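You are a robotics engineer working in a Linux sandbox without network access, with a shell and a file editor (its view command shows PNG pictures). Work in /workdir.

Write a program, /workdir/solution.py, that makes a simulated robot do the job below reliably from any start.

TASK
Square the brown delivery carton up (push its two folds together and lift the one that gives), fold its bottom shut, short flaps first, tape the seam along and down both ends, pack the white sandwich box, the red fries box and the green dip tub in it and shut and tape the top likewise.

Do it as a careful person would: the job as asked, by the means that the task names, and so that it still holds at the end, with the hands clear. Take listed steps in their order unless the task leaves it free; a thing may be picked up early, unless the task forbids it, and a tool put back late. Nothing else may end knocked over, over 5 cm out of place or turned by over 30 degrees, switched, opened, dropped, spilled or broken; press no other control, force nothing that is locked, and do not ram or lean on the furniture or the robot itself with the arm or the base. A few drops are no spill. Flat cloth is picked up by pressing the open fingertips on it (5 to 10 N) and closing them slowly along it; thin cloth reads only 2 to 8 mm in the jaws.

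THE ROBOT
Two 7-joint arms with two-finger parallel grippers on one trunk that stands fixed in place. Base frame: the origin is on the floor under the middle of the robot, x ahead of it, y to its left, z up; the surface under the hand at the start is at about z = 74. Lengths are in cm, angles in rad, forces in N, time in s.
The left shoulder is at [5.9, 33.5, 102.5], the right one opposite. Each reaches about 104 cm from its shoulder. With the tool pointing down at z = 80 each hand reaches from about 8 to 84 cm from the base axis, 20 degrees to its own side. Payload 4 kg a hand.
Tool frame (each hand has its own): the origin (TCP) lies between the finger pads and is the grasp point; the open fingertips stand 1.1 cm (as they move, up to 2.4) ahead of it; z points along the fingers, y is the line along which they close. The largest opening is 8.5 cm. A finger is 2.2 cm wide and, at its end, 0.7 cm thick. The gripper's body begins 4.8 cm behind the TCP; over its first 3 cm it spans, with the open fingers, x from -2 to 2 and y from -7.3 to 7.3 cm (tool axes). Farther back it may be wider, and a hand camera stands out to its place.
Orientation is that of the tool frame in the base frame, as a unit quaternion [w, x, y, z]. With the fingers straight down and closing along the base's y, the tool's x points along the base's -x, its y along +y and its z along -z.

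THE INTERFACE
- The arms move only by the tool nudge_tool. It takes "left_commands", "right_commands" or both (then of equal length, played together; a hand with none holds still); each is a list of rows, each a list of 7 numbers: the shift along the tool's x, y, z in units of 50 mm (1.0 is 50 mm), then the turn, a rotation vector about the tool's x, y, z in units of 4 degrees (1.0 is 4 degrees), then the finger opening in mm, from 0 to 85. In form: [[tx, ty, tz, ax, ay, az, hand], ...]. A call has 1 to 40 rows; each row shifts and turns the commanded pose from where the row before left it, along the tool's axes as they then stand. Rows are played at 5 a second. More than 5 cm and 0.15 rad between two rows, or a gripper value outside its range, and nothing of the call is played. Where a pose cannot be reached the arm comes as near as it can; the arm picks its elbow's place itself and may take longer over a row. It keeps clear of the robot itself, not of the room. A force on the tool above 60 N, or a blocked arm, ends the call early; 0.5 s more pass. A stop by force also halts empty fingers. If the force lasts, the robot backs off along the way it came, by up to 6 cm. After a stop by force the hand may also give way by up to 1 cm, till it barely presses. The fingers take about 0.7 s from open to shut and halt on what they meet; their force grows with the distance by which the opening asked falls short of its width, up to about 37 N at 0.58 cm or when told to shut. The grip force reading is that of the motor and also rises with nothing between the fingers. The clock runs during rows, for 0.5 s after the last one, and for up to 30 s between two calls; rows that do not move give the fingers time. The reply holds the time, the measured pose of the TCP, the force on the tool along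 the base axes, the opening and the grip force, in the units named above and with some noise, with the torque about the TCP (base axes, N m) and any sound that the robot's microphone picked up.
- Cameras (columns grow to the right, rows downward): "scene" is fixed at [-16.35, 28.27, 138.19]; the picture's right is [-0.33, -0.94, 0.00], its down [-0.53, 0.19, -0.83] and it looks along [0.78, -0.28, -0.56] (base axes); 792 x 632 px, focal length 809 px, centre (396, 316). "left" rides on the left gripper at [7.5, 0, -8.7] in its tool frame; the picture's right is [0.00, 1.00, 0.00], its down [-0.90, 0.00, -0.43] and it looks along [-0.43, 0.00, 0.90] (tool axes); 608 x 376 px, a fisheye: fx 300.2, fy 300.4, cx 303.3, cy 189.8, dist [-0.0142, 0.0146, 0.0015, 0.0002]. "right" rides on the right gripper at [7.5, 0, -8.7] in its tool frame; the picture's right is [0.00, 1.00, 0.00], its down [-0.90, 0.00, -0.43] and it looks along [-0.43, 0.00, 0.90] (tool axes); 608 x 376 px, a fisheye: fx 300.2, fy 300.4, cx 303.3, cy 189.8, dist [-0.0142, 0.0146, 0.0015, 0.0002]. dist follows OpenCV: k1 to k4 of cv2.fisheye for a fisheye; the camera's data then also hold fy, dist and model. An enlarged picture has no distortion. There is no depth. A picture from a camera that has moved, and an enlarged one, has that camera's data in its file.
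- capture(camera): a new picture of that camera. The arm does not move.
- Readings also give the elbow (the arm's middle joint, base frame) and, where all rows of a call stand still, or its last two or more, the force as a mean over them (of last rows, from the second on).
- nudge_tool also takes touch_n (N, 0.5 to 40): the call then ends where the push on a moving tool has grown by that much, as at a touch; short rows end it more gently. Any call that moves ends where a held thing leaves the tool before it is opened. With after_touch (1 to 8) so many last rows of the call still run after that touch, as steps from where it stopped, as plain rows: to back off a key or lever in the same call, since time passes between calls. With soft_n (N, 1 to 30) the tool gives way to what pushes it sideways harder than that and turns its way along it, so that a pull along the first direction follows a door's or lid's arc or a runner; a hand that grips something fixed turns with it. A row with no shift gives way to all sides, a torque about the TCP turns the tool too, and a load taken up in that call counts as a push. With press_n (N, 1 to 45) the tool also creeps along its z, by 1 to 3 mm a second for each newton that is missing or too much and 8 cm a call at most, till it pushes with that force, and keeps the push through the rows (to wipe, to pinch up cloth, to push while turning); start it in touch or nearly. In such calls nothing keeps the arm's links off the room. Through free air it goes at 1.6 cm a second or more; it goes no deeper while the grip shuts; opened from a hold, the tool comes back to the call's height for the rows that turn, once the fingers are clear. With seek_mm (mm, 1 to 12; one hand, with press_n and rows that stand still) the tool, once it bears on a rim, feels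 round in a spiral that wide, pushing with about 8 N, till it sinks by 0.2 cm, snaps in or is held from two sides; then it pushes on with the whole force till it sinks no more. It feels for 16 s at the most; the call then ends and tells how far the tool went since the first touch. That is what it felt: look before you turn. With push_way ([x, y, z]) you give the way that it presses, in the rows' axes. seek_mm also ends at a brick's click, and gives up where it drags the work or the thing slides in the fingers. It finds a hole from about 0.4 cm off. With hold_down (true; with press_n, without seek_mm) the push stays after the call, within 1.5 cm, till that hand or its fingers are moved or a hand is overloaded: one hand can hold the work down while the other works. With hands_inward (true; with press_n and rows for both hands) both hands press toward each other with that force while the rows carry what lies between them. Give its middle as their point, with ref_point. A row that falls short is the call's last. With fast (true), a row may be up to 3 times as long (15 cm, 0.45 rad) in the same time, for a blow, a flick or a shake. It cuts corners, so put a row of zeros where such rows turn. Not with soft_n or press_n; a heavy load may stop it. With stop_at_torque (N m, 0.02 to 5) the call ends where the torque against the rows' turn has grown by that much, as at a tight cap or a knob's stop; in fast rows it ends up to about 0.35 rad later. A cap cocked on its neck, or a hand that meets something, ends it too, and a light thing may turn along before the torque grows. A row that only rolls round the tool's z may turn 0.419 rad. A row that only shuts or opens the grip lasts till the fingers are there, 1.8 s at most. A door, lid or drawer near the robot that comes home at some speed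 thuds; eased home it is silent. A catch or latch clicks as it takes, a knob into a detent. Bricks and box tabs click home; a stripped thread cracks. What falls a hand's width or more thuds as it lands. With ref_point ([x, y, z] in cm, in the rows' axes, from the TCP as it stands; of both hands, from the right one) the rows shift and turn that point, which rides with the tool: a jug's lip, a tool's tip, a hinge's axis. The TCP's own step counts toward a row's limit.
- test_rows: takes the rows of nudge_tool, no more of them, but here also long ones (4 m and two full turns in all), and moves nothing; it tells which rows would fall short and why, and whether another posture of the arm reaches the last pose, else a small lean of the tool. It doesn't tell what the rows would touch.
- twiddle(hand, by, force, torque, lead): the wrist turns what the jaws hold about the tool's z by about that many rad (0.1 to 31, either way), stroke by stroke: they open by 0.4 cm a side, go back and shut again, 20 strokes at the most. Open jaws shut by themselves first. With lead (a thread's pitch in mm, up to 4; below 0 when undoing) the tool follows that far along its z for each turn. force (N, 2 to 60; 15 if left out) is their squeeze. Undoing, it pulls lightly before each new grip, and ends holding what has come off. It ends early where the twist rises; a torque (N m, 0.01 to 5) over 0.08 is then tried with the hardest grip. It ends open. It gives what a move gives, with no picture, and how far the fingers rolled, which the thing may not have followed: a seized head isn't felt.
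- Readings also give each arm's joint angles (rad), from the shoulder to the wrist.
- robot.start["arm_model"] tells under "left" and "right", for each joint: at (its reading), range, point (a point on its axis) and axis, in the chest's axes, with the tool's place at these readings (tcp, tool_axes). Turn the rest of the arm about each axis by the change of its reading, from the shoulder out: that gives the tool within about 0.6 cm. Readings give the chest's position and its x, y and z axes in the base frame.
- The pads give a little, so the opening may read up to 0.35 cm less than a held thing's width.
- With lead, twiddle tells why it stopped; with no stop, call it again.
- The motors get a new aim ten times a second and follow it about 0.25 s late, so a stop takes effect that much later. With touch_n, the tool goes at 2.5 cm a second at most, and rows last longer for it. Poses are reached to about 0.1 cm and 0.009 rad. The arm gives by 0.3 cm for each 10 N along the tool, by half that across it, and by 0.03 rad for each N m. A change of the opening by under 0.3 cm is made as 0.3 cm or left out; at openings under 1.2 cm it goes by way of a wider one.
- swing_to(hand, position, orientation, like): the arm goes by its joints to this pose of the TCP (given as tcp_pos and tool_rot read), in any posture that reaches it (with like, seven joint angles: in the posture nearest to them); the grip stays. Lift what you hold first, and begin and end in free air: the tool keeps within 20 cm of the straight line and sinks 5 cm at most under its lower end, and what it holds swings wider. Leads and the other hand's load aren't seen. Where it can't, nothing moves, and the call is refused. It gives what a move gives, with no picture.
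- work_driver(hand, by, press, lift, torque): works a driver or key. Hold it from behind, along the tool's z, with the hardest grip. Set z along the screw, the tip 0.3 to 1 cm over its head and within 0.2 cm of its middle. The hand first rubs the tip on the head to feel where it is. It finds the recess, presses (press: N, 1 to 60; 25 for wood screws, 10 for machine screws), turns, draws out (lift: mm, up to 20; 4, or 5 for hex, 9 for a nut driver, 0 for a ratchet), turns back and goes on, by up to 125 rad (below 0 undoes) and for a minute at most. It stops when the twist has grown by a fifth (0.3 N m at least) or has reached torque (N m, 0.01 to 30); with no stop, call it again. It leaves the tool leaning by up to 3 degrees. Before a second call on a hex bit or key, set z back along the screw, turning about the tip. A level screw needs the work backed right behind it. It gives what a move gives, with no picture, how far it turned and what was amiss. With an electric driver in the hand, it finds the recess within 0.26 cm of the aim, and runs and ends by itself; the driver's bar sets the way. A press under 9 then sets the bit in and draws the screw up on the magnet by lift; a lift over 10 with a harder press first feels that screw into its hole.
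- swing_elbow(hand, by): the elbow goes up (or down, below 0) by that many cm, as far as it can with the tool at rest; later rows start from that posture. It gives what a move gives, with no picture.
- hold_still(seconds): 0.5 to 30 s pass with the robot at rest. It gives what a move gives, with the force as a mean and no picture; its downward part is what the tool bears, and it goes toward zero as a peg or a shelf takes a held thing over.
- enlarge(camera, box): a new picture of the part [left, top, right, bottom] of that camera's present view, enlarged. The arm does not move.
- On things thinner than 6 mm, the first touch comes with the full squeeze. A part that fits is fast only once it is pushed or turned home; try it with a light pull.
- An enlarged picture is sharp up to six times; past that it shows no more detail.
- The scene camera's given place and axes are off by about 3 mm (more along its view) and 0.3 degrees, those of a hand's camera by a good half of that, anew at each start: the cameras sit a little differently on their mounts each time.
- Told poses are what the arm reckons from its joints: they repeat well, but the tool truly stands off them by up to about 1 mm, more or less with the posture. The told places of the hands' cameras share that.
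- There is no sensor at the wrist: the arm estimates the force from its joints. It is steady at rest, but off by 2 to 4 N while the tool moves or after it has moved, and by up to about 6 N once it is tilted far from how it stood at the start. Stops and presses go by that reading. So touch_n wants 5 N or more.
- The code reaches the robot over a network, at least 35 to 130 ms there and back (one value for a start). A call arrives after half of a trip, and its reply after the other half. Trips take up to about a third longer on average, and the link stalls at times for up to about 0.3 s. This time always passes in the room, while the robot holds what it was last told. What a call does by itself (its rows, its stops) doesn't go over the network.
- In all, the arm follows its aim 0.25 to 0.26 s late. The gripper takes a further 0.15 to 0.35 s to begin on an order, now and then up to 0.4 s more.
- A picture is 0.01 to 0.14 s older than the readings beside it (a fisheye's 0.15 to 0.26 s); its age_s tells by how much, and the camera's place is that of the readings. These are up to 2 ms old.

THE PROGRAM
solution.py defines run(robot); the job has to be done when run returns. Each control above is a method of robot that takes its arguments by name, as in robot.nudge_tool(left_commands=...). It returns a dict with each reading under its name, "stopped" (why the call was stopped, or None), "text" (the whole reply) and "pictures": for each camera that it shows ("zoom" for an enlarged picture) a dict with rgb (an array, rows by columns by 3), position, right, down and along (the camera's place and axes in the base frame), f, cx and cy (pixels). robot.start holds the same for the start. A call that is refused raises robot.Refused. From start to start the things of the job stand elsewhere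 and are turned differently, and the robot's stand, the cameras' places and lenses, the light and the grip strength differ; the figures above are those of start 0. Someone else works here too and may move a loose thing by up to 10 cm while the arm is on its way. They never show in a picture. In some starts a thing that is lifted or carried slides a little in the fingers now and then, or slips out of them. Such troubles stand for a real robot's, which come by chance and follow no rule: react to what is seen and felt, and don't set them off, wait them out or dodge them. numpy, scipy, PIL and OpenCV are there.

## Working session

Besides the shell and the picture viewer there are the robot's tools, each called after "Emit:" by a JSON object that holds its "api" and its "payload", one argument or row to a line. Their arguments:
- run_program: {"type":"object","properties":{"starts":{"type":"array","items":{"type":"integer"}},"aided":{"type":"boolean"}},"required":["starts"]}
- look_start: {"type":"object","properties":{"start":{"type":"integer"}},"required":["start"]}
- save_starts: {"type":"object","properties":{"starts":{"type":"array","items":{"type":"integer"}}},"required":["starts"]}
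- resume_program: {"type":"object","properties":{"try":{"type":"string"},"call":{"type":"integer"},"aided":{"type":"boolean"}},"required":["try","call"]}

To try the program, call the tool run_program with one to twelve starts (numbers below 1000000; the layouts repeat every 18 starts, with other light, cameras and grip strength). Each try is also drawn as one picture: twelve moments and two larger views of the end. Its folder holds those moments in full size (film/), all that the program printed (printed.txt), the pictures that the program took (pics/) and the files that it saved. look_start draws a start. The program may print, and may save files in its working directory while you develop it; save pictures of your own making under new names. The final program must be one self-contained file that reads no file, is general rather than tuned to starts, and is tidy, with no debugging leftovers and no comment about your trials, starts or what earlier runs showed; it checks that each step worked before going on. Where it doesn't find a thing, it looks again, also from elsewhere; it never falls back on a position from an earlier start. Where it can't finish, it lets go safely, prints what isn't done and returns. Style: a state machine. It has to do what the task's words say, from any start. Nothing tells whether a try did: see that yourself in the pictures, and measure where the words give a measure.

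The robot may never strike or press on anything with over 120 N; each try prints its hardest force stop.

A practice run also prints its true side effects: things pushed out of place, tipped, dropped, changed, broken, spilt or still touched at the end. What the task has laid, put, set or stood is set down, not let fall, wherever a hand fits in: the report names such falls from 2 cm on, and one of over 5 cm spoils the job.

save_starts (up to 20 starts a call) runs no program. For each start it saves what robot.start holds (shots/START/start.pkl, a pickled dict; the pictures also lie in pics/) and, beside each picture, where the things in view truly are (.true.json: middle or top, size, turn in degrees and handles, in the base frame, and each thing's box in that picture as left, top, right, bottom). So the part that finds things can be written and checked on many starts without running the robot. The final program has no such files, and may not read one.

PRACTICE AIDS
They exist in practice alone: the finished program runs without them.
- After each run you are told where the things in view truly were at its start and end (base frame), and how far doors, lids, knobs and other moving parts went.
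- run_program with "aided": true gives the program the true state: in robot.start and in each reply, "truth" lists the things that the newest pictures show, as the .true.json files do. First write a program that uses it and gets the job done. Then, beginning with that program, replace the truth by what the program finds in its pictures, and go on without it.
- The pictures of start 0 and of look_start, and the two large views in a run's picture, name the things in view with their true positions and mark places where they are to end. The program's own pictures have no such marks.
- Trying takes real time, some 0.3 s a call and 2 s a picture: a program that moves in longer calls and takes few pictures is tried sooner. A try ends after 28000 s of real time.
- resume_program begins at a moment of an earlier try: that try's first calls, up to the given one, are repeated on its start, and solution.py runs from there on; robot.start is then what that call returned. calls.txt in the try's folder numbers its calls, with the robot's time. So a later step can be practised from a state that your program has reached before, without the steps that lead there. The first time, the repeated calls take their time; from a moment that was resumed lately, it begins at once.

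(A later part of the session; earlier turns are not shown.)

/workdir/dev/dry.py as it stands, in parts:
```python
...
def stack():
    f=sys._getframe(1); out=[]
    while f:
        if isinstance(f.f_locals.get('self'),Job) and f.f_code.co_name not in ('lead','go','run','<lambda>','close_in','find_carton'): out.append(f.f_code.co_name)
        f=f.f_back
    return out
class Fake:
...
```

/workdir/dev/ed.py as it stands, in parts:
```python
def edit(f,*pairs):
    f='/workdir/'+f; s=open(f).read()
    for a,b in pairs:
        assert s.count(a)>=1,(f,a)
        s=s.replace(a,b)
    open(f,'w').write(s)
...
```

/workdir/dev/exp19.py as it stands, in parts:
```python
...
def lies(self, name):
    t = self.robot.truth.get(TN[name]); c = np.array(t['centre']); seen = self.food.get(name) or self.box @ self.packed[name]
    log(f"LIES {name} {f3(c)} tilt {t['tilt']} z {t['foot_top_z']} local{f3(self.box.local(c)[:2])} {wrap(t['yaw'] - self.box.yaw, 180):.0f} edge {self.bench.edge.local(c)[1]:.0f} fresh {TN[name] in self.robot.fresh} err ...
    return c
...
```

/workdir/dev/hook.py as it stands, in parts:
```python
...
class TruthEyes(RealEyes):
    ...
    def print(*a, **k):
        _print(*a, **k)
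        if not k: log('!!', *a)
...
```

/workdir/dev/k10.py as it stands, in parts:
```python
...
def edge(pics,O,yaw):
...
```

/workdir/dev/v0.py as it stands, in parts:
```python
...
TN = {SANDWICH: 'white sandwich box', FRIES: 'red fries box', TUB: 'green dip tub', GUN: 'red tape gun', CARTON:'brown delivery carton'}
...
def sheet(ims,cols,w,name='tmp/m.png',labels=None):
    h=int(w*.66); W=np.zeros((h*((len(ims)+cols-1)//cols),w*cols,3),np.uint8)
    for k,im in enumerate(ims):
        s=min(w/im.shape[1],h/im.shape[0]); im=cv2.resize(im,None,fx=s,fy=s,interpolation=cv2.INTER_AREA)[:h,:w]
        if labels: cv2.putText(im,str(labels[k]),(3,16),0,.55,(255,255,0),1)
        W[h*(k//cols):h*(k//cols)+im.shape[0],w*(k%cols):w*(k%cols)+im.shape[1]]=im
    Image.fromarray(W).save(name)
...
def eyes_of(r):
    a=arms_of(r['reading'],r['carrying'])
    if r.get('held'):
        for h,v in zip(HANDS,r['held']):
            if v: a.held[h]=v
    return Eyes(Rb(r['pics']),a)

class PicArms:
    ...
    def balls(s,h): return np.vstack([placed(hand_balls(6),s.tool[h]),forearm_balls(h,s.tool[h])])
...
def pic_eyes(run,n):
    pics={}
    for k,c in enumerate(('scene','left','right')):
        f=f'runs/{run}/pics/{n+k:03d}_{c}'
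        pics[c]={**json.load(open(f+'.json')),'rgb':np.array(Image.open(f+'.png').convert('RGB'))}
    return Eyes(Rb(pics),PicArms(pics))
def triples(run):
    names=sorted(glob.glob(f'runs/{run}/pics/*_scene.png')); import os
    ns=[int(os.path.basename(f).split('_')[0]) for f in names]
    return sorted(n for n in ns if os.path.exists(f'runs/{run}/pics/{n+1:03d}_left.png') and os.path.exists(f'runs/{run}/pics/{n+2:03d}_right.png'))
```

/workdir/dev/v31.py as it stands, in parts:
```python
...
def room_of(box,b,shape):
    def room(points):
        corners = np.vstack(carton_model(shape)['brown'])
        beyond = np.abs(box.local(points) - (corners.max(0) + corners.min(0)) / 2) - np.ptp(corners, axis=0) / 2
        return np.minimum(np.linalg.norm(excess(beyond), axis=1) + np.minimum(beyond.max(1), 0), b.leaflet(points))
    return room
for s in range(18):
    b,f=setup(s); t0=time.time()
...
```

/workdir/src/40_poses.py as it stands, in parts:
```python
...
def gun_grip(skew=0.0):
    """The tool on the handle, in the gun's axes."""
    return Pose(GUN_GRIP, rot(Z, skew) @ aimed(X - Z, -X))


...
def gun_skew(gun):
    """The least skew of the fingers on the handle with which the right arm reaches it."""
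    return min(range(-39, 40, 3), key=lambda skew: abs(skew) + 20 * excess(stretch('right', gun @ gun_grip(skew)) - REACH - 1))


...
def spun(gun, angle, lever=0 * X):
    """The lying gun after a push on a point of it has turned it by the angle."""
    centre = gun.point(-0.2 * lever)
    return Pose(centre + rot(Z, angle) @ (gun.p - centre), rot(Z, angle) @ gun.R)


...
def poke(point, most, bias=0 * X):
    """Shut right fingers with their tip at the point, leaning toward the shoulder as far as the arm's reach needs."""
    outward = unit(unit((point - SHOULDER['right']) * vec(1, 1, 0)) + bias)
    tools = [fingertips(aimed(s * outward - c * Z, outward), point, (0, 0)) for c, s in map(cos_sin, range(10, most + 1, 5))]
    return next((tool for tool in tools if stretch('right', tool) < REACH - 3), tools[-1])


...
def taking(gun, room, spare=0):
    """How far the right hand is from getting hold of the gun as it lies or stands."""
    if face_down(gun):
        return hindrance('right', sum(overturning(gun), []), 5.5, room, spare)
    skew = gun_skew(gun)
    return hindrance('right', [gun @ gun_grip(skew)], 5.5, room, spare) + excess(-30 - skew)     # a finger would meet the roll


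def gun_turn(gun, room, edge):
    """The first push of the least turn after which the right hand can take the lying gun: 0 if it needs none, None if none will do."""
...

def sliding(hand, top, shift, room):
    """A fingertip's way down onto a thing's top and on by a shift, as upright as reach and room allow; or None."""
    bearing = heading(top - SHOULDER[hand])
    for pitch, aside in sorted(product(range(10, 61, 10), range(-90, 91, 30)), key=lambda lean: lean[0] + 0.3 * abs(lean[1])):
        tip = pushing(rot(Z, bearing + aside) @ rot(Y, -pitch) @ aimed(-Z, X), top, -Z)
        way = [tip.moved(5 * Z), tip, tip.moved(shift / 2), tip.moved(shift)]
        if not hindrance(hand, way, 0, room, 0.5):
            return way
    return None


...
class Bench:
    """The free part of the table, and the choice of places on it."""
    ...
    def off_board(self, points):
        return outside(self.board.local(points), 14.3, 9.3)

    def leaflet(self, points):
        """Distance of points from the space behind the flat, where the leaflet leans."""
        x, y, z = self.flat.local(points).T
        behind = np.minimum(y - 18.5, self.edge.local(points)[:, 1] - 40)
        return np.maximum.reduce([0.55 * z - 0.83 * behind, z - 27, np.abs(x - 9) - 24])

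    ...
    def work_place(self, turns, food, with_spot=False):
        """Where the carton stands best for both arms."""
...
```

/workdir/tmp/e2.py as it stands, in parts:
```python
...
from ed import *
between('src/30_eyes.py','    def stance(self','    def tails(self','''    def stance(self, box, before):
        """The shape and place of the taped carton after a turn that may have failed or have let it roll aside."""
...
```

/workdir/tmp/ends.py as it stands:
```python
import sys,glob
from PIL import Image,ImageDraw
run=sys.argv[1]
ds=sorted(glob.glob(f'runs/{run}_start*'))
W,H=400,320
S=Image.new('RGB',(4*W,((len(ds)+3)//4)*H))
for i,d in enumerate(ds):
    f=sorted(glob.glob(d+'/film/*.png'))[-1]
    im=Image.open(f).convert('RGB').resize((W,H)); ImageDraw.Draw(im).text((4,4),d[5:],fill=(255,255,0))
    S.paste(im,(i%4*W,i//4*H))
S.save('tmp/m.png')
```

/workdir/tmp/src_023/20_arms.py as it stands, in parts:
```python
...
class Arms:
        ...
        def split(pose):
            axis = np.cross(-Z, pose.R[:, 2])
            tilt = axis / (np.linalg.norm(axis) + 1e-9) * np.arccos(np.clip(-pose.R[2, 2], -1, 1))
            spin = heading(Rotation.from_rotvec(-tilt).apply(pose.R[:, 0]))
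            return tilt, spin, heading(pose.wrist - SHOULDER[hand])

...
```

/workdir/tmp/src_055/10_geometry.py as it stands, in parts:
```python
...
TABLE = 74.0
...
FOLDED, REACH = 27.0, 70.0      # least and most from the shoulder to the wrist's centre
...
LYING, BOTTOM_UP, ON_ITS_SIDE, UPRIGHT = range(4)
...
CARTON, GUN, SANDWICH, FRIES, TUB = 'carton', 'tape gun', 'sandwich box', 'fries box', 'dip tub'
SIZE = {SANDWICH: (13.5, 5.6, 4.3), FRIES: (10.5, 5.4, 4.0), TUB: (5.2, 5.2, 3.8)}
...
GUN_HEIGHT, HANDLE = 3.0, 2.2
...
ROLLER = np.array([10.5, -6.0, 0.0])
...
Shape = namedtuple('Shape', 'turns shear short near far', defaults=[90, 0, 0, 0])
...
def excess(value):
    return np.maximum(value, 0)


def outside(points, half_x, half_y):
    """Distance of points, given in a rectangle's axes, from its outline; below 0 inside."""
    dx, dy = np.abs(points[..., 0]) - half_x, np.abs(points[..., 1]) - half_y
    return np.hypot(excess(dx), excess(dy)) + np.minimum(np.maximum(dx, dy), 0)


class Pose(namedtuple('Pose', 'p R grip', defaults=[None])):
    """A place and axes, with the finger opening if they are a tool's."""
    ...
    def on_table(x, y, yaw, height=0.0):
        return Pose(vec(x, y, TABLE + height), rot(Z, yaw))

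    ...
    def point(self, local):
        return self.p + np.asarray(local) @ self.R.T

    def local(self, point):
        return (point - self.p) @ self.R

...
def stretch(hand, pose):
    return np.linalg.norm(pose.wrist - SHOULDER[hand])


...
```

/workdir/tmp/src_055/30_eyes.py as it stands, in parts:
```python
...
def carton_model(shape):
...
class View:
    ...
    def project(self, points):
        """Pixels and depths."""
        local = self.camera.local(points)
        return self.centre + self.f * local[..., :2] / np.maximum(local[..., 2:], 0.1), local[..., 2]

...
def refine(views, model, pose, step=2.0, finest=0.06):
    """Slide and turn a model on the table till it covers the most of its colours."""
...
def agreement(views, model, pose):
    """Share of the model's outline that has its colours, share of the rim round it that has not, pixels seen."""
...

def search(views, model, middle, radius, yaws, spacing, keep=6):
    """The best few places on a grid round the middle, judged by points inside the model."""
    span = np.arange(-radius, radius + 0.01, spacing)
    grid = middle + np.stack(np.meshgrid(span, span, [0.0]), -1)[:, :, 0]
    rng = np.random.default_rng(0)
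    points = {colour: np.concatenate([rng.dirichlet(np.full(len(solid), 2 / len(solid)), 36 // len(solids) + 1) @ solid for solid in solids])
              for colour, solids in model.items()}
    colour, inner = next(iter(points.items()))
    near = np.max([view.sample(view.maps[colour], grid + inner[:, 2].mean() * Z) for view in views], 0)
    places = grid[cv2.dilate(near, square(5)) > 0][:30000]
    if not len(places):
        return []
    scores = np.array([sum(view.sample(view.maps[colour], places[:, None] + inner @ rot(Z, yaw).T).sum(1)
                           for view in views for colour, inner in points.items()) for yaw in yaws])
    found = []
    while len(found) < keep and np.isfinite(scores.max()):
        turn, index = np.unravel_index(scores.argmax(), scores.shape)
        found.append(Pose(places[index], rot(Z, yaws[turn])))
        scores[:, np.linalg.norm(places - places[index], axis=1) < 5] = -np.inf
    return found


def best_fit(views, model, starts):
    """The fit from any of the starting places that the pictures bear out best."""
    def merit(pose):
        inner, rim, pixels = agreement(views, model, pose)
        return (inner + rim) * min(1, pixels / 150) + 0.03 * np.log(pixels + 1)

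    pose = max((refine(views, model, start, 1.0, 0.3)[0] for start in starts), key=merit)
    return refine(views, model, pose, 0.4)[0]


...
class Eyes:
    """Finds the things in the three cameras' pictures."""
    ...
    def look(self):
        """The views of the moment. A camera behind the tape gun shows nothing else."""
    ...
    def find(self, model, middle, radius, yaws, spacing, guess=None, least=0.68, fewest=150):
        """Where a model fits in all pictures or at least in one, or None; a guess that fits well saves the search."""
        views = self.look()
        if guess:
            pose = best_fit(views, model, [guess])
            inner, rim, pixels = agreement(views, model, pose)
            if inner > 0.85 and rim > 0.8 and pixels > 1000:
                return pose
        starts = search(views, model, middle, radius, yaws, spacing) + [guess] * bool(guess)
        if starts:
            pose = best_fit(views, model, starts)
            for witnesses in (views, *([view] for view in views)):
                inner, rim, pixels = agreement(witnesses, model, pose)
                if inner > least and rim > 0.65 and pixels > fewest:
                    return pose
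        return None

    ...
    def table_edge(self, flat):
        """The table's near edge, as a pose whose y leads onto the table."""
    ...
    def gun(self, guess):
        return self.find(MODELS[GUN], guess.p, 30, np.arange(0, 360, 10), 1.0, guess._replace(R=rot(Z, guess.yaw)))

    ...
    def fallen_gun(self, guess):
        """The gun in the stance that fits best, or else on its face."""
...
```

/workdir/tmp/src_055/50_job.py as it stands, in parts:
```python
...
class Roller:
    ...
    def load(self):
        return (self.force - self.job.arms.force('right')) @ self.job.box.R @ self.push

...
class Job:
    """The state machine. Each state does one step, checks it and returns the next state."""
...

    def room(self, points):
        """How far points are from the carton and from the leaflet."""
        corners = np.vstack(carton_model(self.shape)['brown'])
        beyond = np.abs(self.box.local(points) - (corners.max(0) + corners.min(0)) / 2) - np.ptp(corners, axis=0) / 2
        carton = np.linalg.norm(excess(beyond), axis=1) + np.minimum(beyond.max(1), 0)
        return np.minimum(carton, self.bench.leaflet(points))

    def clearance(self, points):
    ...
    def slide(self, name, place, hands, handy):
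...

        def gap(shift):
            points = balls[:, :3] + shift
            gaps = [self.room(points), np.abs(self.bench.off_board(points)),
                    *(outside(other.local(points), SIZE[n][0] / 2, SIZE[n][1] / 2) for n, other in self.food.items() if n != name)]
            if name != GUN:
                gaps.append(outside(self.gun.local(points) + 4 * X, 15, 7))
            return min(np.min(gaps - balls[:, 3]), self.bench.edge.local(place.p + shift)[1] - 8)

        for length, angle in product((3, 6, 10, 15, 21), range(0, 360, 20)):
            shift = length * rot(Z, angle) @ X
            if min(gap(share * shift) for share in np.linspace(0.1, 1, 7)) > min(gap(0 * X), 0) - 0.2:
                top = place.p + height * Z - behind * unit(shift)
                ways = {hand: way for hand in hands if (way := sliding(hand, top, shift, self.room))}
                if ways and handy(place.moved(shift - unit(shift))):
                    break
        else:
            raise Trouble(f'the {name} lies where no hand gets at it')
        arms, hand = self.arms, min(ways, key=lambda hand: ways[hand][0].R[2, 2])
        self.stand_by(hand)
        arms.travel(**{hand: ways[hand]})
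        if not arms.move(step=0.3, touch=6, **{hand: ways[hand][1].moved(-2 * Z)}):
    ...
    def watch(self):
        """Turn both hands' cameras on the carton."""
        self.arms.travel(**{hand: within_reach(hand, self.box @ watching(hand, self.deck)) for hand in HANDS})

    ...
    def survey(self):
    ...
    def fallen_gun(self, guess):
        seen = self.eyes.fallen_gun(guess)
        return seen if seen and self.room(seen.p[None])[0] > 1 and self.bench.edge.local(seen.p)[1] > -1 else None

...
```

View /workdir/tmp/m.png

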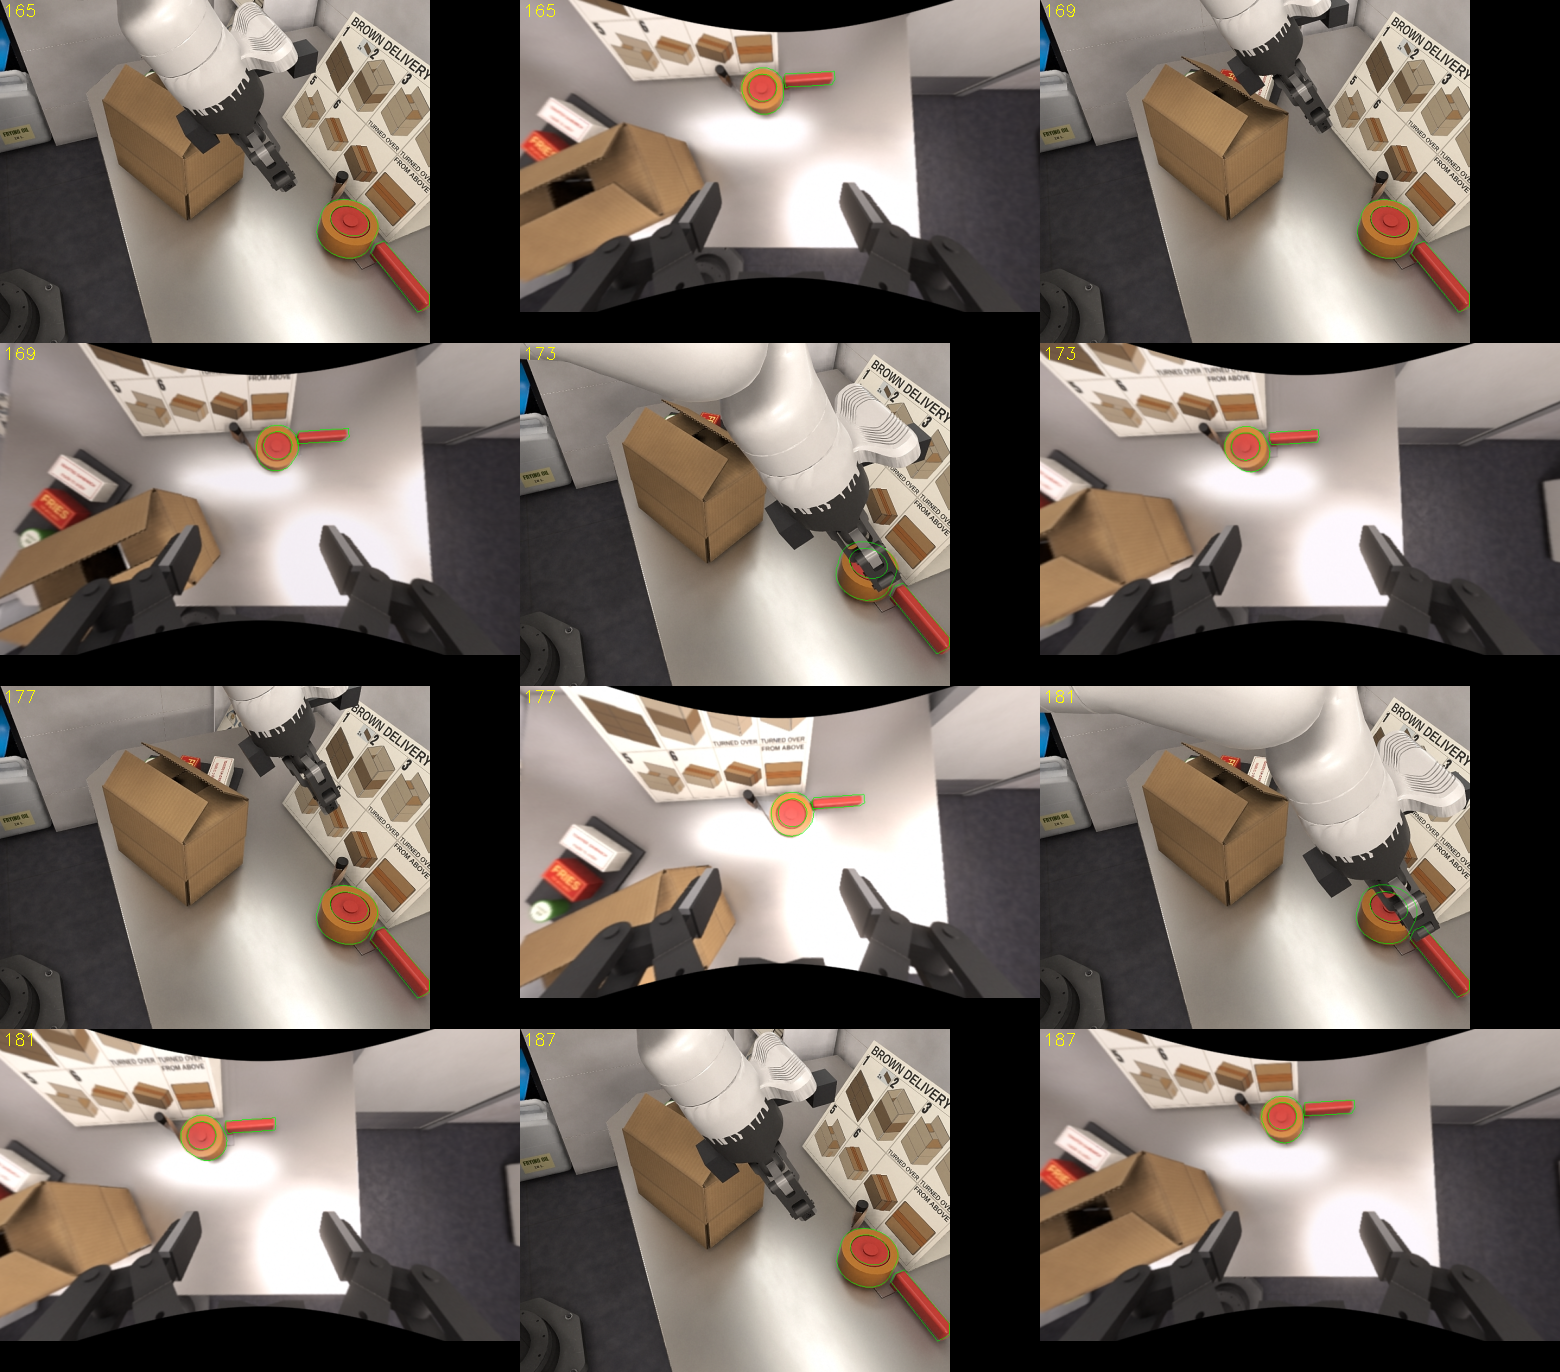

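```bash
cd /workdir && cat > dev/v70.py <<'EOF'
exec(open('src/50_job.py').read())
run='055_start303'
import os; print(sorted(os.listdir(f'runs/{run}/pics'))[:14])
e=pic_eyes(run,1); f=e.survey(); print({k:(v.p,round(v.yaw)) for k,v in f.items()})
flat=f[CARTON]; edge=e.table_edge(flat); print('edge',edge.p,edge.yaw)
food={n:f[n] for n in SIZE}
j=Job.__new__(Job); j.bench=Bench(flat,edge,f[GUN],food); j.food=food; j.shape=Shape(BOTTOM_UP,short=77,near=38,far=38)
j.box=j.bench.work_place(BOTTOM_UP,food); print('box',j.box.p,j.box.yaw)
g=Pose.on_table(91.5,-43.2,93,GUN_HEIGHT); j.gun=g
print('room',j.room(g.p[None]),'flat local',flat.local(g.p),'edge local',edge.local(g.p), 'roller', flat.local(g.point(ROLLER)),edge.local(g.point(ROLLER)))
print('taking',taking(g,j.room),'turn',gun_turn(g,j.room,edge), 'stretch', stretch('right',g@gun_grip(gun_skew(g))),REACH,gun_skew(g))
print(stretch('right',poke(g.p,60)))
v=e.look()[0]
for n in (165,):
    vs=pic_eyes(run,n).look()
    ims=[]
    for v in (vs[0],vs[2]):
        im=v.rgb.copy()
        xs=np.stack(np.meshgrid(np.arange(40,130,.5),np.arange(-80,30,.5),[TABLE+0.]),-1).reshape(-1,3)
        d=j.bench.leaflet(xs); px=v.project(xs[np.abs(d)<.25])[0].astype(int)
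        for p in px: cv2.circle(im,tuple(p),1,(0,255,0),-1)
        ims.append(im)
    sheet(ims,2,800)
EOF
./vt.sh v70; grep -n "REACH\b\|LADEN\|FOLDED" src/10_geometry.py; python3 - <<'EOF'
import json
L=json.load(open('/workdir/dev/layouts.json'))
print(type(L)); 
x=L['15'] if isinstance(L,dict) else L[15]
print(json.dumps(x)[:2500])
EOF
```

```text
['000_left.json', '000_left.png', '000_right.json', '000_right.png', '000_scene.json', '000_scene.png', '001_scene.json', '001_scene.png', '002_left.json', '002_left.png', '003_right.json', '003_right.png', '006_scene.json', '006_scene.png']
{'carton': (array([ 68.69, -17.84,  74.  ]), -90), 'tape gun': (array([ 76.39, -58.61,  77.  ]), -2), 'fries box': (array([75.53, 12.25, 75.2 ]), 54), 'dip tub': (array([67.87, 17.21, 75.2 ]), -102), 'sandwich box': (array([84.04,  6.27, 75.2 ]), 66)}
edge [ 49.44 -17.81  74.  ] -90.08811226947012
box [ 65. -15.  74.] -65.0
room [-0.09] flat local [25.33 22.85  3.  ] edge local [25.33 42.1   3.  ] roller [14.52 28.28  3.  ] [14.52 47.53  3.  ]
taking 21.4173058815759 turn None stretch 84.4173058815759 70.0 -39
64.74301130851153
21:FOLDED, REACH = 27.0, 70.0      # least and most from the shoulder to the wrist's centre
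22:LADEN = 66.0                    # the most at which the arm lifts the tape gun
158:def within_reach(hand, pose, reach=REACH - 3):
162:    least, most = np.sqrt(np.maximum(np.array([FOLDED, reach]) ** 2 - arm[2] ** 2, [100, 900]))
<class 'dict'>
{"brown delivery carton": {"name": "brown delivery carton", "centre": [68.5, -17.5, 74.2], "size": [24.0, 10.1, 0.4], "yaw": -90.0, "tilt": 0, "foot_top_z": [74.0, 74.3], "box": [67, 200, 164, 246]}, "white sandwich box": {"name": "white sandwich box", "centre": [83.1, 7.1, 77.3], "size": [13.5, 5.6, 4.3], "yaw": -122.0, "tilt": 0, "foot_top_z": [75.2, 79.5], "box": [197, 283, 290, 350]}, "brown delivery carton inside": {"name": "brown delivery carton inside", "top": [64.0, -17.5, 82.8], "size": [22.8, 15.8], "yaw": -90.0}, "red fries box": {"name": "red fries box", "centre": [75.3, 12.5, 77.2], "size": [10.5, 5.4, 4.0], "yaw": -127.0, "tilt": 0, "foot_top_z": [75.2, 79.2], "box": [232, 249, 315, 319]}, "green dip tub": {"name": "green dip tub", "centre": [67.9, 17.6, 77.1], "size": [5.2, 5.2, 3.8], "yaw": -124.0, "tilt": 0, "foot_top_z": [75.2, 79.0], "box": [290, 226, 331, 270]}, "black order board": {"name": "black order board", "centre": [75.7, 12.2, 74.6], "size": [18.0, 28.0, 1.2], "yaw": -124.0, "tilt": 0, "foot_top_z": [74.0, 75.2], "box": [188, 177, 379, 327]}}
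```

View /workdir/tmp/m.png

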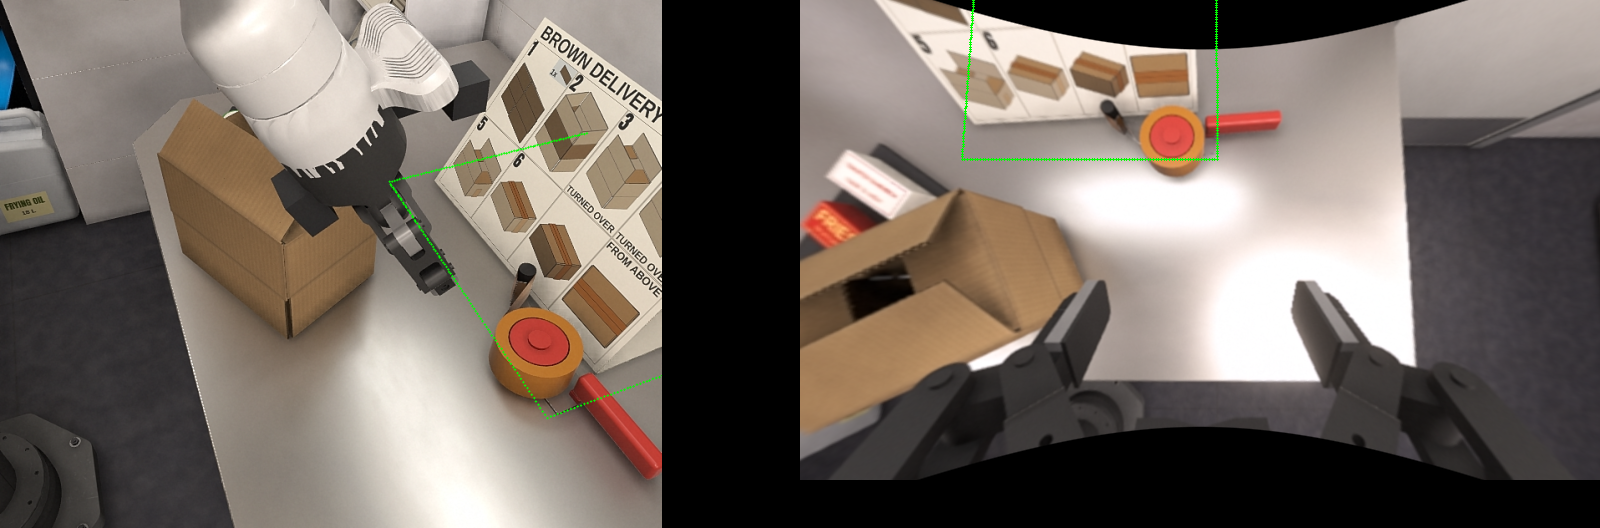

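```bash
cd /workdir && cat dev/ed.py; cat dry3.sh; cat dev/dry3.py; sed -n 200,330p src/20_arms.py
```

```text
def edit(f,*pairs):
    f='/workdir/'+f; s=open(f).read()
    for a,b in pairs:
        assert s.count(a)>=1,(f,a)
        s=s.replace(a,b)
    open(f,'w').write(s)
def between(f,a,b,new):
    f='/workdir/'+f; s=open(f).read(); i=s.index(a); j=s.index(b,i) if b else len(s)
    open(f,'w').write(s[:i]+new+s[j:])
#!/bin/bash
cd /workdir; cat src/*.py > tmp/t_dry$$.py; echo 'import os' >> tmp/t_dry$$.py; cat dev/v0.py dev/dry3.py >> tmp/t_dry$$.py; OMP_NUM_THREADS=1 python3 tmp/t_dry$$.py "$@"; rm tmp/t_dry$$.py
# random lies of food and gun: how does the dry job go on from there
src=open('dev/dry.py').read().split('for START in')[0]; exec(src)
rng=np.random.default_rng(int(sys.argv[2])); KIND=sys.argv[1]
Fake_n=Fake.nudge_tool
def nudge(s,touch_n=None,**c):
    r=Fake_n(s,touch_n,**c)
    if touch_n==6: r['stopped']='touch as was asked'
    return r
Fake.nudge_tool=nudge
for k in range(int(sys.argv[3])):
    START=int(rng.integers(18)); t0=time.time()
    r=Fake(pickle.load(open(f'shots/{START}/start.pkl','rb'))); j=r.job=Job(r); j.survey(); b=j.bench; trace=[]
    if KIND=='food':
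        j.shape=Shape(UPRIGHT); j.box=j.work=b.work_place(UPRIGHT,j.food,True); names=list(j.food); i=int(rng.integers(3)); name=names[i]
        for n in names[:i]: j.food.pop(n)
        while True:
            p=j.food[name].p+rng.uniform(0,1)*(j.box.p-j.food[name].p)+vec(*rng.normal(0,14 if name==TUB else 8,2),0)
            pl=Pose.on_table(*p[:2],rng.uniform(-180,180),BOARD*(b.off_board(p)<0)); B=placed(thing_balls(name),pl)[:,:3]
            if min(j.room(B).min(),b.edge.local(B)[:,1].min(),np.abs(b.off_board(B)).min()+1.5,*(outside(o.local(B),SIZE[n][0]/2,SIZE[n][1]/2).min() for n,o in j.food.items() if n!=name))>2.8: break
        j.food[name]=pl; state=j.pack; end='put_in'; j.watch()
    else:
        name=GUN; j.shape=Shape(BOTTOM_UP,90,90,90,90); j.box=j.work=b.work_place(BOTTOM_UP,j.food); j.gun_home=j.gun
        while True:
            p=j.box.point(vec(28,4,0)+vec(*rng.normal(0,11,2),0)); pl=Pose.on_table(*p[:2],rng.uniform(-180,180),3); B=placed(thing_balls(GUN),pl)
            if (j.room(B[:,:3])-B[:,3]).min()>-1 and b.edge.local(p)[1]>4: break
        j.gun=pl; state=j.locate_gun; end='fetch_gun'; j.watch()
        Eyes.fallen_gun=lambda s,g:g
    o=f'{START:2} {name[:4]} {j.box.local(pl.p)[:2].round(0)} yaw {wrap(pl.yaw-j.box.yaw):4.0f} r{np.linalg.norm((pl.p-SHOULDER["right"])[:2]):3.0f}:'
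    for _ in range(12):
        n=state.__name__; o+=' '+n
        if n==end: break
        try:
            if n=='push_gun': t=gun_turn(j.gun,j.room,b.edge)
            state=state()
            if n=='push_gun': j.gun=spun(j.gun,t); o+=f"({t:.0f})"
            if n=='slide_gun': o+=f'{j.box.local(j.gun.p)[:2].round(0)}'
        except Trouble as t: o+=f' !! {t}'; break
    print(o.replace(' locate_gun','').replace(' locate_food','').replace(' pack',''),f'[{time.time()-t0:.0f}s]','; '.join(f'{a} {h} {k} {v:.1f}' for (a,h,k),v in r.worst.items() if v>1),*r.notes[:2],flush=True)
    def shift(self, step=3.0, **shifts):
        self.move(step=step, **{hand: self.aim[hand].moved(shift) for hand, shift in shifts.items()})

    def set_fingers(self, hand, opening):
        self.move(hold=3, **{hand: self.aim[hand].opened(opening)})

    def grasp(self, hand, width, squeeze):
        """Shut the fingers on a thing of about that width, by some mm more than it lets them. Tells if it is there."""
        for _ in range(5):
            self.set_fingers(hand, max(0, 10 * width - squeeze))
            width = self.width(hand)
            if self.gripping(hand):
                return True
        return False

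    def gripping(self, hand):
        return self.width(hand) > max(1.0, self.aim[hand].grip / 10 + 0.2)

    def travel(self, **ways):
        """Go through free air to the first pose of each way, into a posture that suits the rest of it."""
        arcs, swings = {}, {}
        for hand, way in ways.items():
            way, linkage, now = listed(way), self.linkage[hand], self.joints(hand)
            arc = self._arc(hand, way[0])
            strain = linkage.strain(now[None], self._dense(hand, self.aim[hand], arc + way[1:]))[0]
            posture, least = linkage.best_posture(now, self._dense(hand, way[0], way)) if strain > 0.5 else (None, 0)
            if strain < least + (3 if self.carrying[hand] else 0.7):
                arcs[hand] = arc
            else:
                swings[hand] = posture
        try:
            if arcs:
                self.move(step=4.0, hold=2, **arcs)
        except OutOfReach:
            for hand in arcs:
                way = listed(ways[hand])
                swings[hand] = self.linkage[hand].best_posture(self.joints(hand), self._dense(hand, way[0], way))[0]
        for hand, posture in swings.items():
            self._swing(hand, posture, listed(ways[hand])[0])
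        self.settle(*ways)
        if any(np.linalg.norm(self.force(hand)) > 22 for hand in ways):
            raise Trouble('a hand has met something on its way')

    @staticmethod
    def _dense(hand, start, way):
        return [row[hand] for row in in_steps({hand: start}, {hand: way}, 5.0, 12.0)]

    def _risk(self, hand, poses):
        """How near a hand and its load come to the things and to the other arm at these poses."""
        own, other = np.vstack([hand_balls(self.width(hand)), self.load(hand)]), HANDS[hand == 'left']
        balls = np.vstack([placed(own, pose) for pose in poses])
        others = np.vstack([self.balls(other), placed(self.load(other), self.pose(other))])
        apart = (np.linalg.norm(balls[:, None, :3] - others[:, :3], axis=2) - others[:, 3]).min(1)
        room = np.minimum(self.clearance(balls[:, :3]), apart) - balls[:, 3]
        return np.mean(excess(2.5 - room.reshape(len(poses), -1).min(1)) ** 2)

    def _arc(self, hand, goal):
        """The way to the goal, bowed up or toward the shoulder as far as the things in between need."""
        start, shares = self.aim[hand], np.linspace(0, 1, 13)[1:]
        inward = unit((SHOULDER[hand] - (start.p + goal.p) / 2) * vec(1, 1, 0))
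        bows = [(up, back) for up, back in product((0, 4, 9, 16), (0, 6, 14)) if up + back < 2 * max(start.gap(goal))] or [(0, 0)]

        def arc(up, back):
            way = [start.toward(goal, share).moved(min(1, 4 * share, 4 - 4 * share) * (up * Z + back * inward)) for share in shares]
            return [within_reach(hand, pose, REACH - 1) for pose in way[:-1]] + [goal]

        return arc(*min(bows, key=lambda bow: self._risk(hand, arc(*bow)) + 0.01 * sum(bow)))

    def _swing(self, hand, posture, goal):
        """Go by the joints, with the arm turned aside, raised or folded as far as the things in between need."""
        linkage, now = self.linkage[hand], self.joints(hand)

        def corners(aside, up, fold):
            detour = np.array([aside, -up, 0, fold, 0, 0, 0])
            return [now, now + detour + 0.1 * (posture - now), posture + detour - 0.1 * (posture - now), posture]

        def risk(detour):
            path = np.vstack([np.linspace(a, b, 12) for a, b in zip(corners(*detour), corners(*detour)[1:])])
            return self._risk(hand, linkage.poses(path)) + 0.3 * np.abs(detour).sum() + 9 * excess(np.abs(path) - linkage.ends - 0.02).max()

        detour = min(product((0, -0.25, 0.25, -0.5), (0, 0.15, 0.3, 0.5), (0, 0.3, 0.6)), key=risk)
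        stations = corners(*detour) if any(detour) else [now, posture]
        legs = [leg for a, b in zip(stations, stations[1:]) for leg in linkage.legs(a, b)]
        for joints, tool in zip(legs, linkage.poses(np.array(legs))[:-1] + [goal]):
            self._leg(hand, joints, tool)
        self.move(hold=2, **{hand: self.aim[hand].opened(goal.grip)})

    def _leg(self, hand, joints, tool):
        """One swing, in halves if the robot finds no way."""
        x, y, z, w = Rotation.from_matrix(tool.R).as_quat()
        try:
            self.reading = self.robot.swing_to(hand=hand, position=tool.p.tolist(), orientation=[w, x, y, z], like=joints.tolist())
        except self.robot.Refused:
            middle = (self.joints(hand) + joints) / 2
            if np.abs(middle - joints).max() < 0.1:
                raise
            self._leg(hand, middle, self.linkage[hand].poses(middle[None])[0])
            self._leg(hand, joints, tool)
            return
        self.settle(hand)
        self._check_loads(self.reading['stopped'])
        if self.pose(hand).gap(tool)[0] > 1.5:
            raise OutOfReach(f'the {hand} arm does not get there')

    def _check_loads(self, stop):
        for hand, thing in self.carrying.items():
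            if thing and (not self.gripping(hand) or stop and 'left the tool' in stop and hand in stop):
                self.carrying[hand] = None
                raise Slip(thing, self.pose(hand) @ self.held[hand].inverse())

    def _play(self, rows, **order):
        """One call. Tells how many rows were played, and why it was stopped."""
        for hand in rows[0]:
            commands = order[hand + '_commands'] = []
            for last, pose in zip([self.aim[hand]] + [row[hand] for row in rows], (row[hand] for row in rows)):
                turn = turn_between(last.R, pose.R) / np.radians(4)
                commands.append([*map(float, (*last.local(pose.p) / 5, *turn, pose.grip))])
        self.reading = self.robot.nudge_tool(**order)
        text, stop = self.reading['text'], self.reading['stopped']
        self.heard += ' '.join(line for line in text.splitlines() if line.startswith('heard'))
        short = dict(re.findall(r'(left|right) hand out of reach.*?row (\d+)', text))
        played = min(map(int, [*short.values(), *re.findall(r'row (\d+)', stop or '')[:1], len(rows)]))
        self.aim.update(rows[played - 1])
        self.settle(*short)
        if stop:
            self.settle(*(HANDS if 'measured one' in stop else rows[0]))
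        return played, stop
```

```bash
cd /workdir && python3 - <<'EOF'
import sys; sys.path.insert(0,'dev')
from ed import edit
edit('src/30_eyes.py',
('''def search(views''','''def evident(views, model, pose):
    inner, rim, pixels = agreement(views, model, pose)
    return inner > 0.85 and rim > 0.8 and pixels > 1000


def search(views'''),
('''    """The fit from any of the starting places that the pictures bear out best."""
    def merit(pose):
        inner, rim, pixels = agreement(views, model, pose)
        return (inner + rim) * min(1, pixels / 150) + 0.03 * np.log(pixels + 1)
''','''    """The fit from any of the starting places that the pictures bear out best; a thing may be hidden in all but one."""
    def merit(pose):
        inner, rim, pixels = agreement(views, model, pose)
        return (inner + rim) * min(1, pixels / 150) + 0.03 * np.log(pixels + 1) + 0.45 * any(evident([view], model, pose) for view in views)
'''),
('''        if guess:
            pose = best_fit(views, model, [guess])
            inner, rim, pixels = agreement(views, model, pose)
            if inner > 0.85 and rim > 0.8 and pixels > 1000:
                return pose
''','''        if guess and evident(views, model, pose := best_fit(views, model, [guess])):
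            return pose
'''))
edit('src/50_job.py',
('''self.room(seen.p[None])[0] > 1 and''','''self.room(seen.p[None] + 6 * Z)[0] > 1 and'''),
('''        def gap(shift):
            points = balls''','''        def room(points):
            """The space straight over the gun's roll is free, wherever it lies."""
            return np.maximum(self.room(points), 5.4 * (name == GUN) - np.hypot(*(points - place.p)[:, :2].T))

        def gap(shift):
            points = balls'''),
('''sliding(hand, top, shift, self.room)''','''sliding(hand, top, shift, room)'''))
EOF
cat > dev/dry4.py <<'EOF'
src=open('dev/dry3.py').read().split('for k in range(int')[0].replace("rng=np.random.default_rng(int(sys.argv[2])); KIND=sys.argv[1]",""); exec(src)
for x,y,yaw in [(91.5,-43.2,93),(91.5,-43.2,60),(90,-40,120),(91,-35,93),(88,-43,93),(91.5,-43.2,-90),(91.5,-43.2,-20)]:
    START=15; t0=time.time()
    r=Fake(pickle.load(open(f'shots/{START}/start.pkl','rb'))); j=r.job=Job(r); j.survey(); b=j.bench
    j.shape=Shape(BOTTOM_UP,short=77,near=38,far=38); j.box=j.work=b.work_place(BOTTOM_UP,j.food); j.gun_home=j.gun
    j.gun=pl=Pose.on_table(x,y,yaw,3); state=j.locate_gun; end='fetch_gun'; j.watch()
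    Eyes.fallen_gun=lambda s,g:g
    o=f'{x} {y} {yaw}:'
    for _ in range(12):
        n=state.__name__; o+=' '+n
        if n==end: break
        try:
            if n=='push_gun': t=gun_turn(j.gun,j.room,b.edge)
            state=state()
            if n=='push_gun': j.gun=spun(j.gun,t); o+=f"({t:.0f})"
            if n=='slide_gun': o+=f'{j.gun.p[:2].round(0)}'
        except Trouble as t: o+=f' !! {t}'; break
    print(o.replace(' locate_gun',''),f'[{time.time()-t0:.0f}s]','; '.join(f'{a} {h} {k} {v:.1f}' for (a,h,k),v in r.worst.items() if v>1),*r.notes[:2],flush=True)
EOF
sed 's/dry3.py/dry4.py/' dry3.sh > dry4.sh; chmod +x dry4.sh; (./dry4.sh > tmp/dry4.txt 2>&1 &) ; cat > dev/v71.py <<'EOF'
run='055_start306'; T=Pose.on_table(65.5,-10.7,-151,0.4)
for n in [n for n in triples(run) if 280<n<330]:
    e=pic_eyes(run,n); p=e.food(FRIES,T); print(n,p and np.round(T.gap(p),1))
EOF
./vt.sh v71; sleep 20; cat tmp/dry4.txt; ls runs | tr '\n' ' ' | tail -c 1500; ls runs/*/look_*.pkl | sed 's/.*_//' | sort | uniq -c
```

```text
283 [0.2 0. ]
287 [0.2 1.4]
291 [0.3 1.6]
295 [0.2 0. ]
299 [0.4 1.3]
303 None
307 [0.2 0. ]
311 [0.3 1.3]
315 [0.2 1.4]
319 [0.5 1.4]
323 None
327 [0.3 0. ]
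91.5 -43.2 93: slide_gun[ 75. -30.] fetch_gun [5s] 
91.5 -43.2 60: slide_gun[ 91. -40.] slide_gun[ 88. -41.] fetch_gun [3s] 
90 -40 120: slide_gun[ 69. -40.] slide_gun[ 72. -40.] push_gun(-60) fetch_gun [7s] 
91 -35 93: slide_gun[ 77. -30.] fetch_gun [5s] 
88 -43 93: slide_gun[ 77. -33.] fetch_gun [4s] 
91.5 -43.2 -90: slide_gun[ 77. -48.] push_gun(60) fetch_gun [5s] 
91.5 -43.2 -20: fetch_gun [1s] 
t223 036_start224 036_start228 036_start233 037_start234 037_start235 037_start238 037_start241 037_start242 037_start243 037_start245 037_start248 038_start250 038_start252 038_start253 038_start255 038_start257 038_start259 038_start261 038_start262 038_start263 038_start264 038_start265 038_start266 039_start250 039_start252 039_start253 039_start254 039_start255 039_start257 039_start259 039_start261 039_start263 039_start264 039_start265 039_start266 040_start252 040_start253 040_start254 040_start255 040_start256 040_start257 040_start258 040_start259 040_start260 040_start261 040_start262 040_start264 041_start252 041_start253 041_start254 041_start255 041_start256 041_start258 041_start259 041_start260 041_start261 041_start262 042_start252 042_start257 042_start263 042_start270 042_start271 042_start272 042_start273 042_start274 042_start275 042_start276 042_start277 042_start278 043_start257 043_start272 043_start273 043_start278 043_start279 043_start280 043_start281 043_start282 043_start283 043_start284 043_start285 043_start286 044_start284 045_start284 046_start284 047_start284 048_start290 048_start291 048_start292 048_start293 048_start294 048_start295 048_start296 048_start297 048_start298 048_start299 048_start300 048_start301 049_start291 050_start291 051_start296 052_start296 053_start296 054_start296 055_start302 055_start303 055_start304 055_start305 055_start306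 055_start307 055_start308 055_start309 055_start310 055_start311 055_start312 055_start313    1406 carton.pkl
    176 down.pkl
    416 fallen.pkl
   1019 food.pkl
    593 gun.pkl
     81 hand.pkl
     48 inside.pkl
   1225 likeliest.pkl
      3 stance.pkl
    155 survey.pkl
    137 taped.pkl
```

```bash
cd /workdir && (./dry3.sh food 1 50 > tmp/f_old.txt 2>&1 &); (./dry3.sh gun 1 40 > tmp/g_old.txt 2>&1 &); sleep 2; python3 - <<'EOF'
import sys; sys.path.insert(0,'dev')
from ed import edit
edit('src/50_job.py',
('''    def room(self, points):
        """How far points are from the carton and from the leaflet."""
        corners = np.vstack(carton_model(self.shape)['brown'])
        beyond = np.abs(self.box.local(points) - (corners.max(0) + corners.min(0)) / 2) - np.ptp(corners, axis=0) / 2
        carton = np.linalg.norm(excess(beyond), axis=1) + np.minimum(beyond.max(1), 0)
        return np.minimum(carton, self.bench.leaflet(points))
''','''    def off_carton(self, points):
        corners = np.vstack(carton_model(self.shape)['brown'])
        beyond = np.abs(self.box.local(points) - (corners.max(0) + corners.min(0)) / 2) - np.ptp(corners, axis=0) / 2
        return np.linalg.norm(excess(beyond), axis=1) + np.minimum(beyond.max(1), 0)

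    def room(self, points):
        """How far points are from the carton and from the leaflet."""
        return np.minimum(self.off_carton(points), self.bench.leaflet(points))
'''),
('''        def gap(shift):
            points = balls[:, :3] + shift
            gaps = [self.room(points), np.abs(self.bench.off_board(points)),
                    *(outside(other.local(points), SIZE[n][0] / 2, SIZE[n][1] / 2) for n, other in self.food.items() if n != name)]
            if name != GUN:
                gaps.append(outside(self.gun.local(points) + 4 * X, 15, 7))
            return min(np.min(gaps - balls[:, 3]), self.bench.edge.local(place.p + shift)[1] - 8)
''','''        def gaps(shift):
            """From each of the other things, and from the table's edge."""
            points = balls[:, :3] + shift
            distances = [self.off_carton(points), self.bench.leaflet(points), np.abs(self.bench.off_board(points)),
                         *(outside(other.local(points), SIZE[n][0] / 2, SIZE[n][1] / 2) for n, other in self.food.items() if n != name)]
            if name != GUN:
                distances.append(outside(self.gun.local(points) + 4 * X, 15, 7))
            return np.append(np.min(distances - balls[:, 3], 1), self.bench.edge.local(place.p + shift)[1] - 8)
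'''),
('''            if min(gap(share * shift) for share in np.linspace(0.1, 1, 7)) > min(gap(0 * X), 0) - 0.2:''',
 '''            if np.all([gaps(share * shift) for share in np.linspace(0.1, 1, 7)] > np.minimum(gaps(0 * X), 0) - 0.2):'''))
EOF
./dry4.sh; while pgrep -f t_dry >/dev/null; do sleep 2; done; (./dry3.sh food 1 50 > tmp/f_new.txt 2>&1 &); ./dry3.sh gun 1 40 > tmp/g_new.txt 2>&1;  while pgrep -f t_dry >/dev/null; do sleep 2; done; grep -c '!!' tmp/[fg]_old.txt tmp/[fg]_new.txt; for k in f g; do diff <(sed 's/\[[0-9]*s\]//' tmp/${k}_old.txt) <(sed 's/\[[0-9]*s\]//' tmp/${k}_new.txt); done; grep '!!' tmp/[fg]_new.txt
```

```text
91.5 -43.2 93: slide_gun[ 70. -43.] fetch_gun [9s] 
91.5 -43.2 60: slide_gun[ 91. -40.] slide_gun[ 88. -41.] fetch_gun [7s] 
90 -40 120: slide_gun[ 70. -47.] push_gun(-60) fetch_gun [7s] 
91 -35 93: slide_gun[ 71. -42.] fetch_gun [8s] 
88 -43 93: slide_gun[ 74. -38.] fetch_gun [5s] 
91.5 -43.2 -90: slide_gun[ 77. -48.] push_gun(60) fetch_gun [8s] 
91.5 -43.2 -20: fetch_gun [2s] 
tmp/f_old.txt:3
tmp/g_old.txt:2
tmp/f_new.txt:3
tmp/g_new.txt:2
23c23
< 16 tape [25. -3.] yaw   27 r 66: slide_gun[30.  6.] push_gun(45) fetch_gun  
---
> 16 tape [25. -3.] yaw   27 r 66: slide_gun[36.  8.] push_gun(30) fetch_gun  
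tmp/f_new.txt:16 sand [-6. 13.] yaw  172 r 70: slide_food !! the sandwich box lies where no hand gets at it [3s] 
tmp/f_new.txt: 4 frie [ 1. 15.] yaw -141 r 73: slide_food !! the fries box lies where no hand gets at it [3s] 
tmp/f_new.txt:17 dip  [-4. 14.] yaw  177 r 74: slide_food !! the dip tub lies where no hand gets at it [3s] 
tmp/g_new.txt:17 tape [24. 26.] yaw -145 r 93: slide_gun !! the tape gun lies where no hand gets at it [4s] 
tmp/g_new.txt:13 tape [60. 14.] yaw  103 r101: slide_gun !! the tape gun lies where no hand gets at it [2s] 
```

```bash
cd /workdir && cat > dev/v72.py <<'EOF'
import random,collections
kinds=sys.argv[1].split(','); limit=float(sys.argv[2]); log=[]
def best_fit(views, model, starts):
    fits=[refine(views, model, start, 1.0, 0.3)[0] for start in starts]
    def merit(pose):
        inner, rim, pixels = agreement(views, model, pose)
        return (inner + rim) * min(1, pixels / 150) + 0.03 * np.log(pixels + 1)
    m=np.array([merit(p) for p in fits]); b=np.array([any(evident([v],model,p) for v in views) for p in fits]) if len(fits)>1 else 0
    i,k=m.argmax(),(m+.45*b).argmax()
    if len(fits)>1: log.append((list(model),fits[i],fits[k],m[i],m[k]))
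    return refine(views, model, fits[k], 0.4)[0]
fs=[f for k in kinds for f in glob.glob(f'runs/0[34]*/look_*_{k}.pkl')]; random.seed(1); random.shuffle(fs); t0=time.time(); c=collections.Counter()
for f in fs:
    if time.time()-t0>limit: break
    kind=f.split('_')[-1][:-4]; log.clear()
    try:
        r=load(f); e=eyes_of(r)
        if kind=='carton': p=e.carton(r['guess'],r['shape'])
        elif kind=='gun': p=e.gun(r['guess'])
        elif kind=='fallen': p=e.fallen_gun(r['guess'])
        elif kind=='survey': p=e.survey()
        else: p=e.food(r['name'],r['guess'])
    except Exception as x: c['err']+=1; continue
    c[kind]+=1; c['searched']+=bool(log)
    for cols,a,b,ma,mb in log:
        d,ang=a.gap(b)
        if d>.8 or (ang>4 and cols!=['green'] and abs(ang-180)>4):
            t=r['truth'].get(TN.get(r.get('name'),'')) or r['truth'].get('G') if kind!='survey' else None
            print(f[5:],r.get('name'),cols,'old',a.p[:2],round(a.yaw),round(ma,2),'new',b.p[:2],round(b.yaw),round(mb,2),'true',t and (t['centre'],t['yaw']),flush=True)
print(c)
EOF
export OMP_NUM_THREADS=1; cat src/10_geometry.py src/20_arms.py src/3*.py src/40_poses.py dev/v0.py dev/v72.py > tmp/t72.py; (python3 tmp/t72.py food,gun,carton 330 > tmp/a.txt 2>&1 &); python3 tmp/t72.py fallen,survey 330 > tmp/b.txt 2>&1; sleep 8; cat tmp/a.txt tmp/b.txt
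```

```text
Counter({'carton': 100, 'searched': 85, 'food': 75, 'gun': 36})
040_start256/look_0096_fallen.pkl None ['red', 'warm'] old [ 93.5  -55.78] 141 1.92 new [ 94.34 -55.84] 138 1.88 true None
Counter({'searched': 73, 'fallen': 59, 'survey': 15})
```

```bash
cd /workdir && python tmp/ends.py 055
```

```text
(no output)
```

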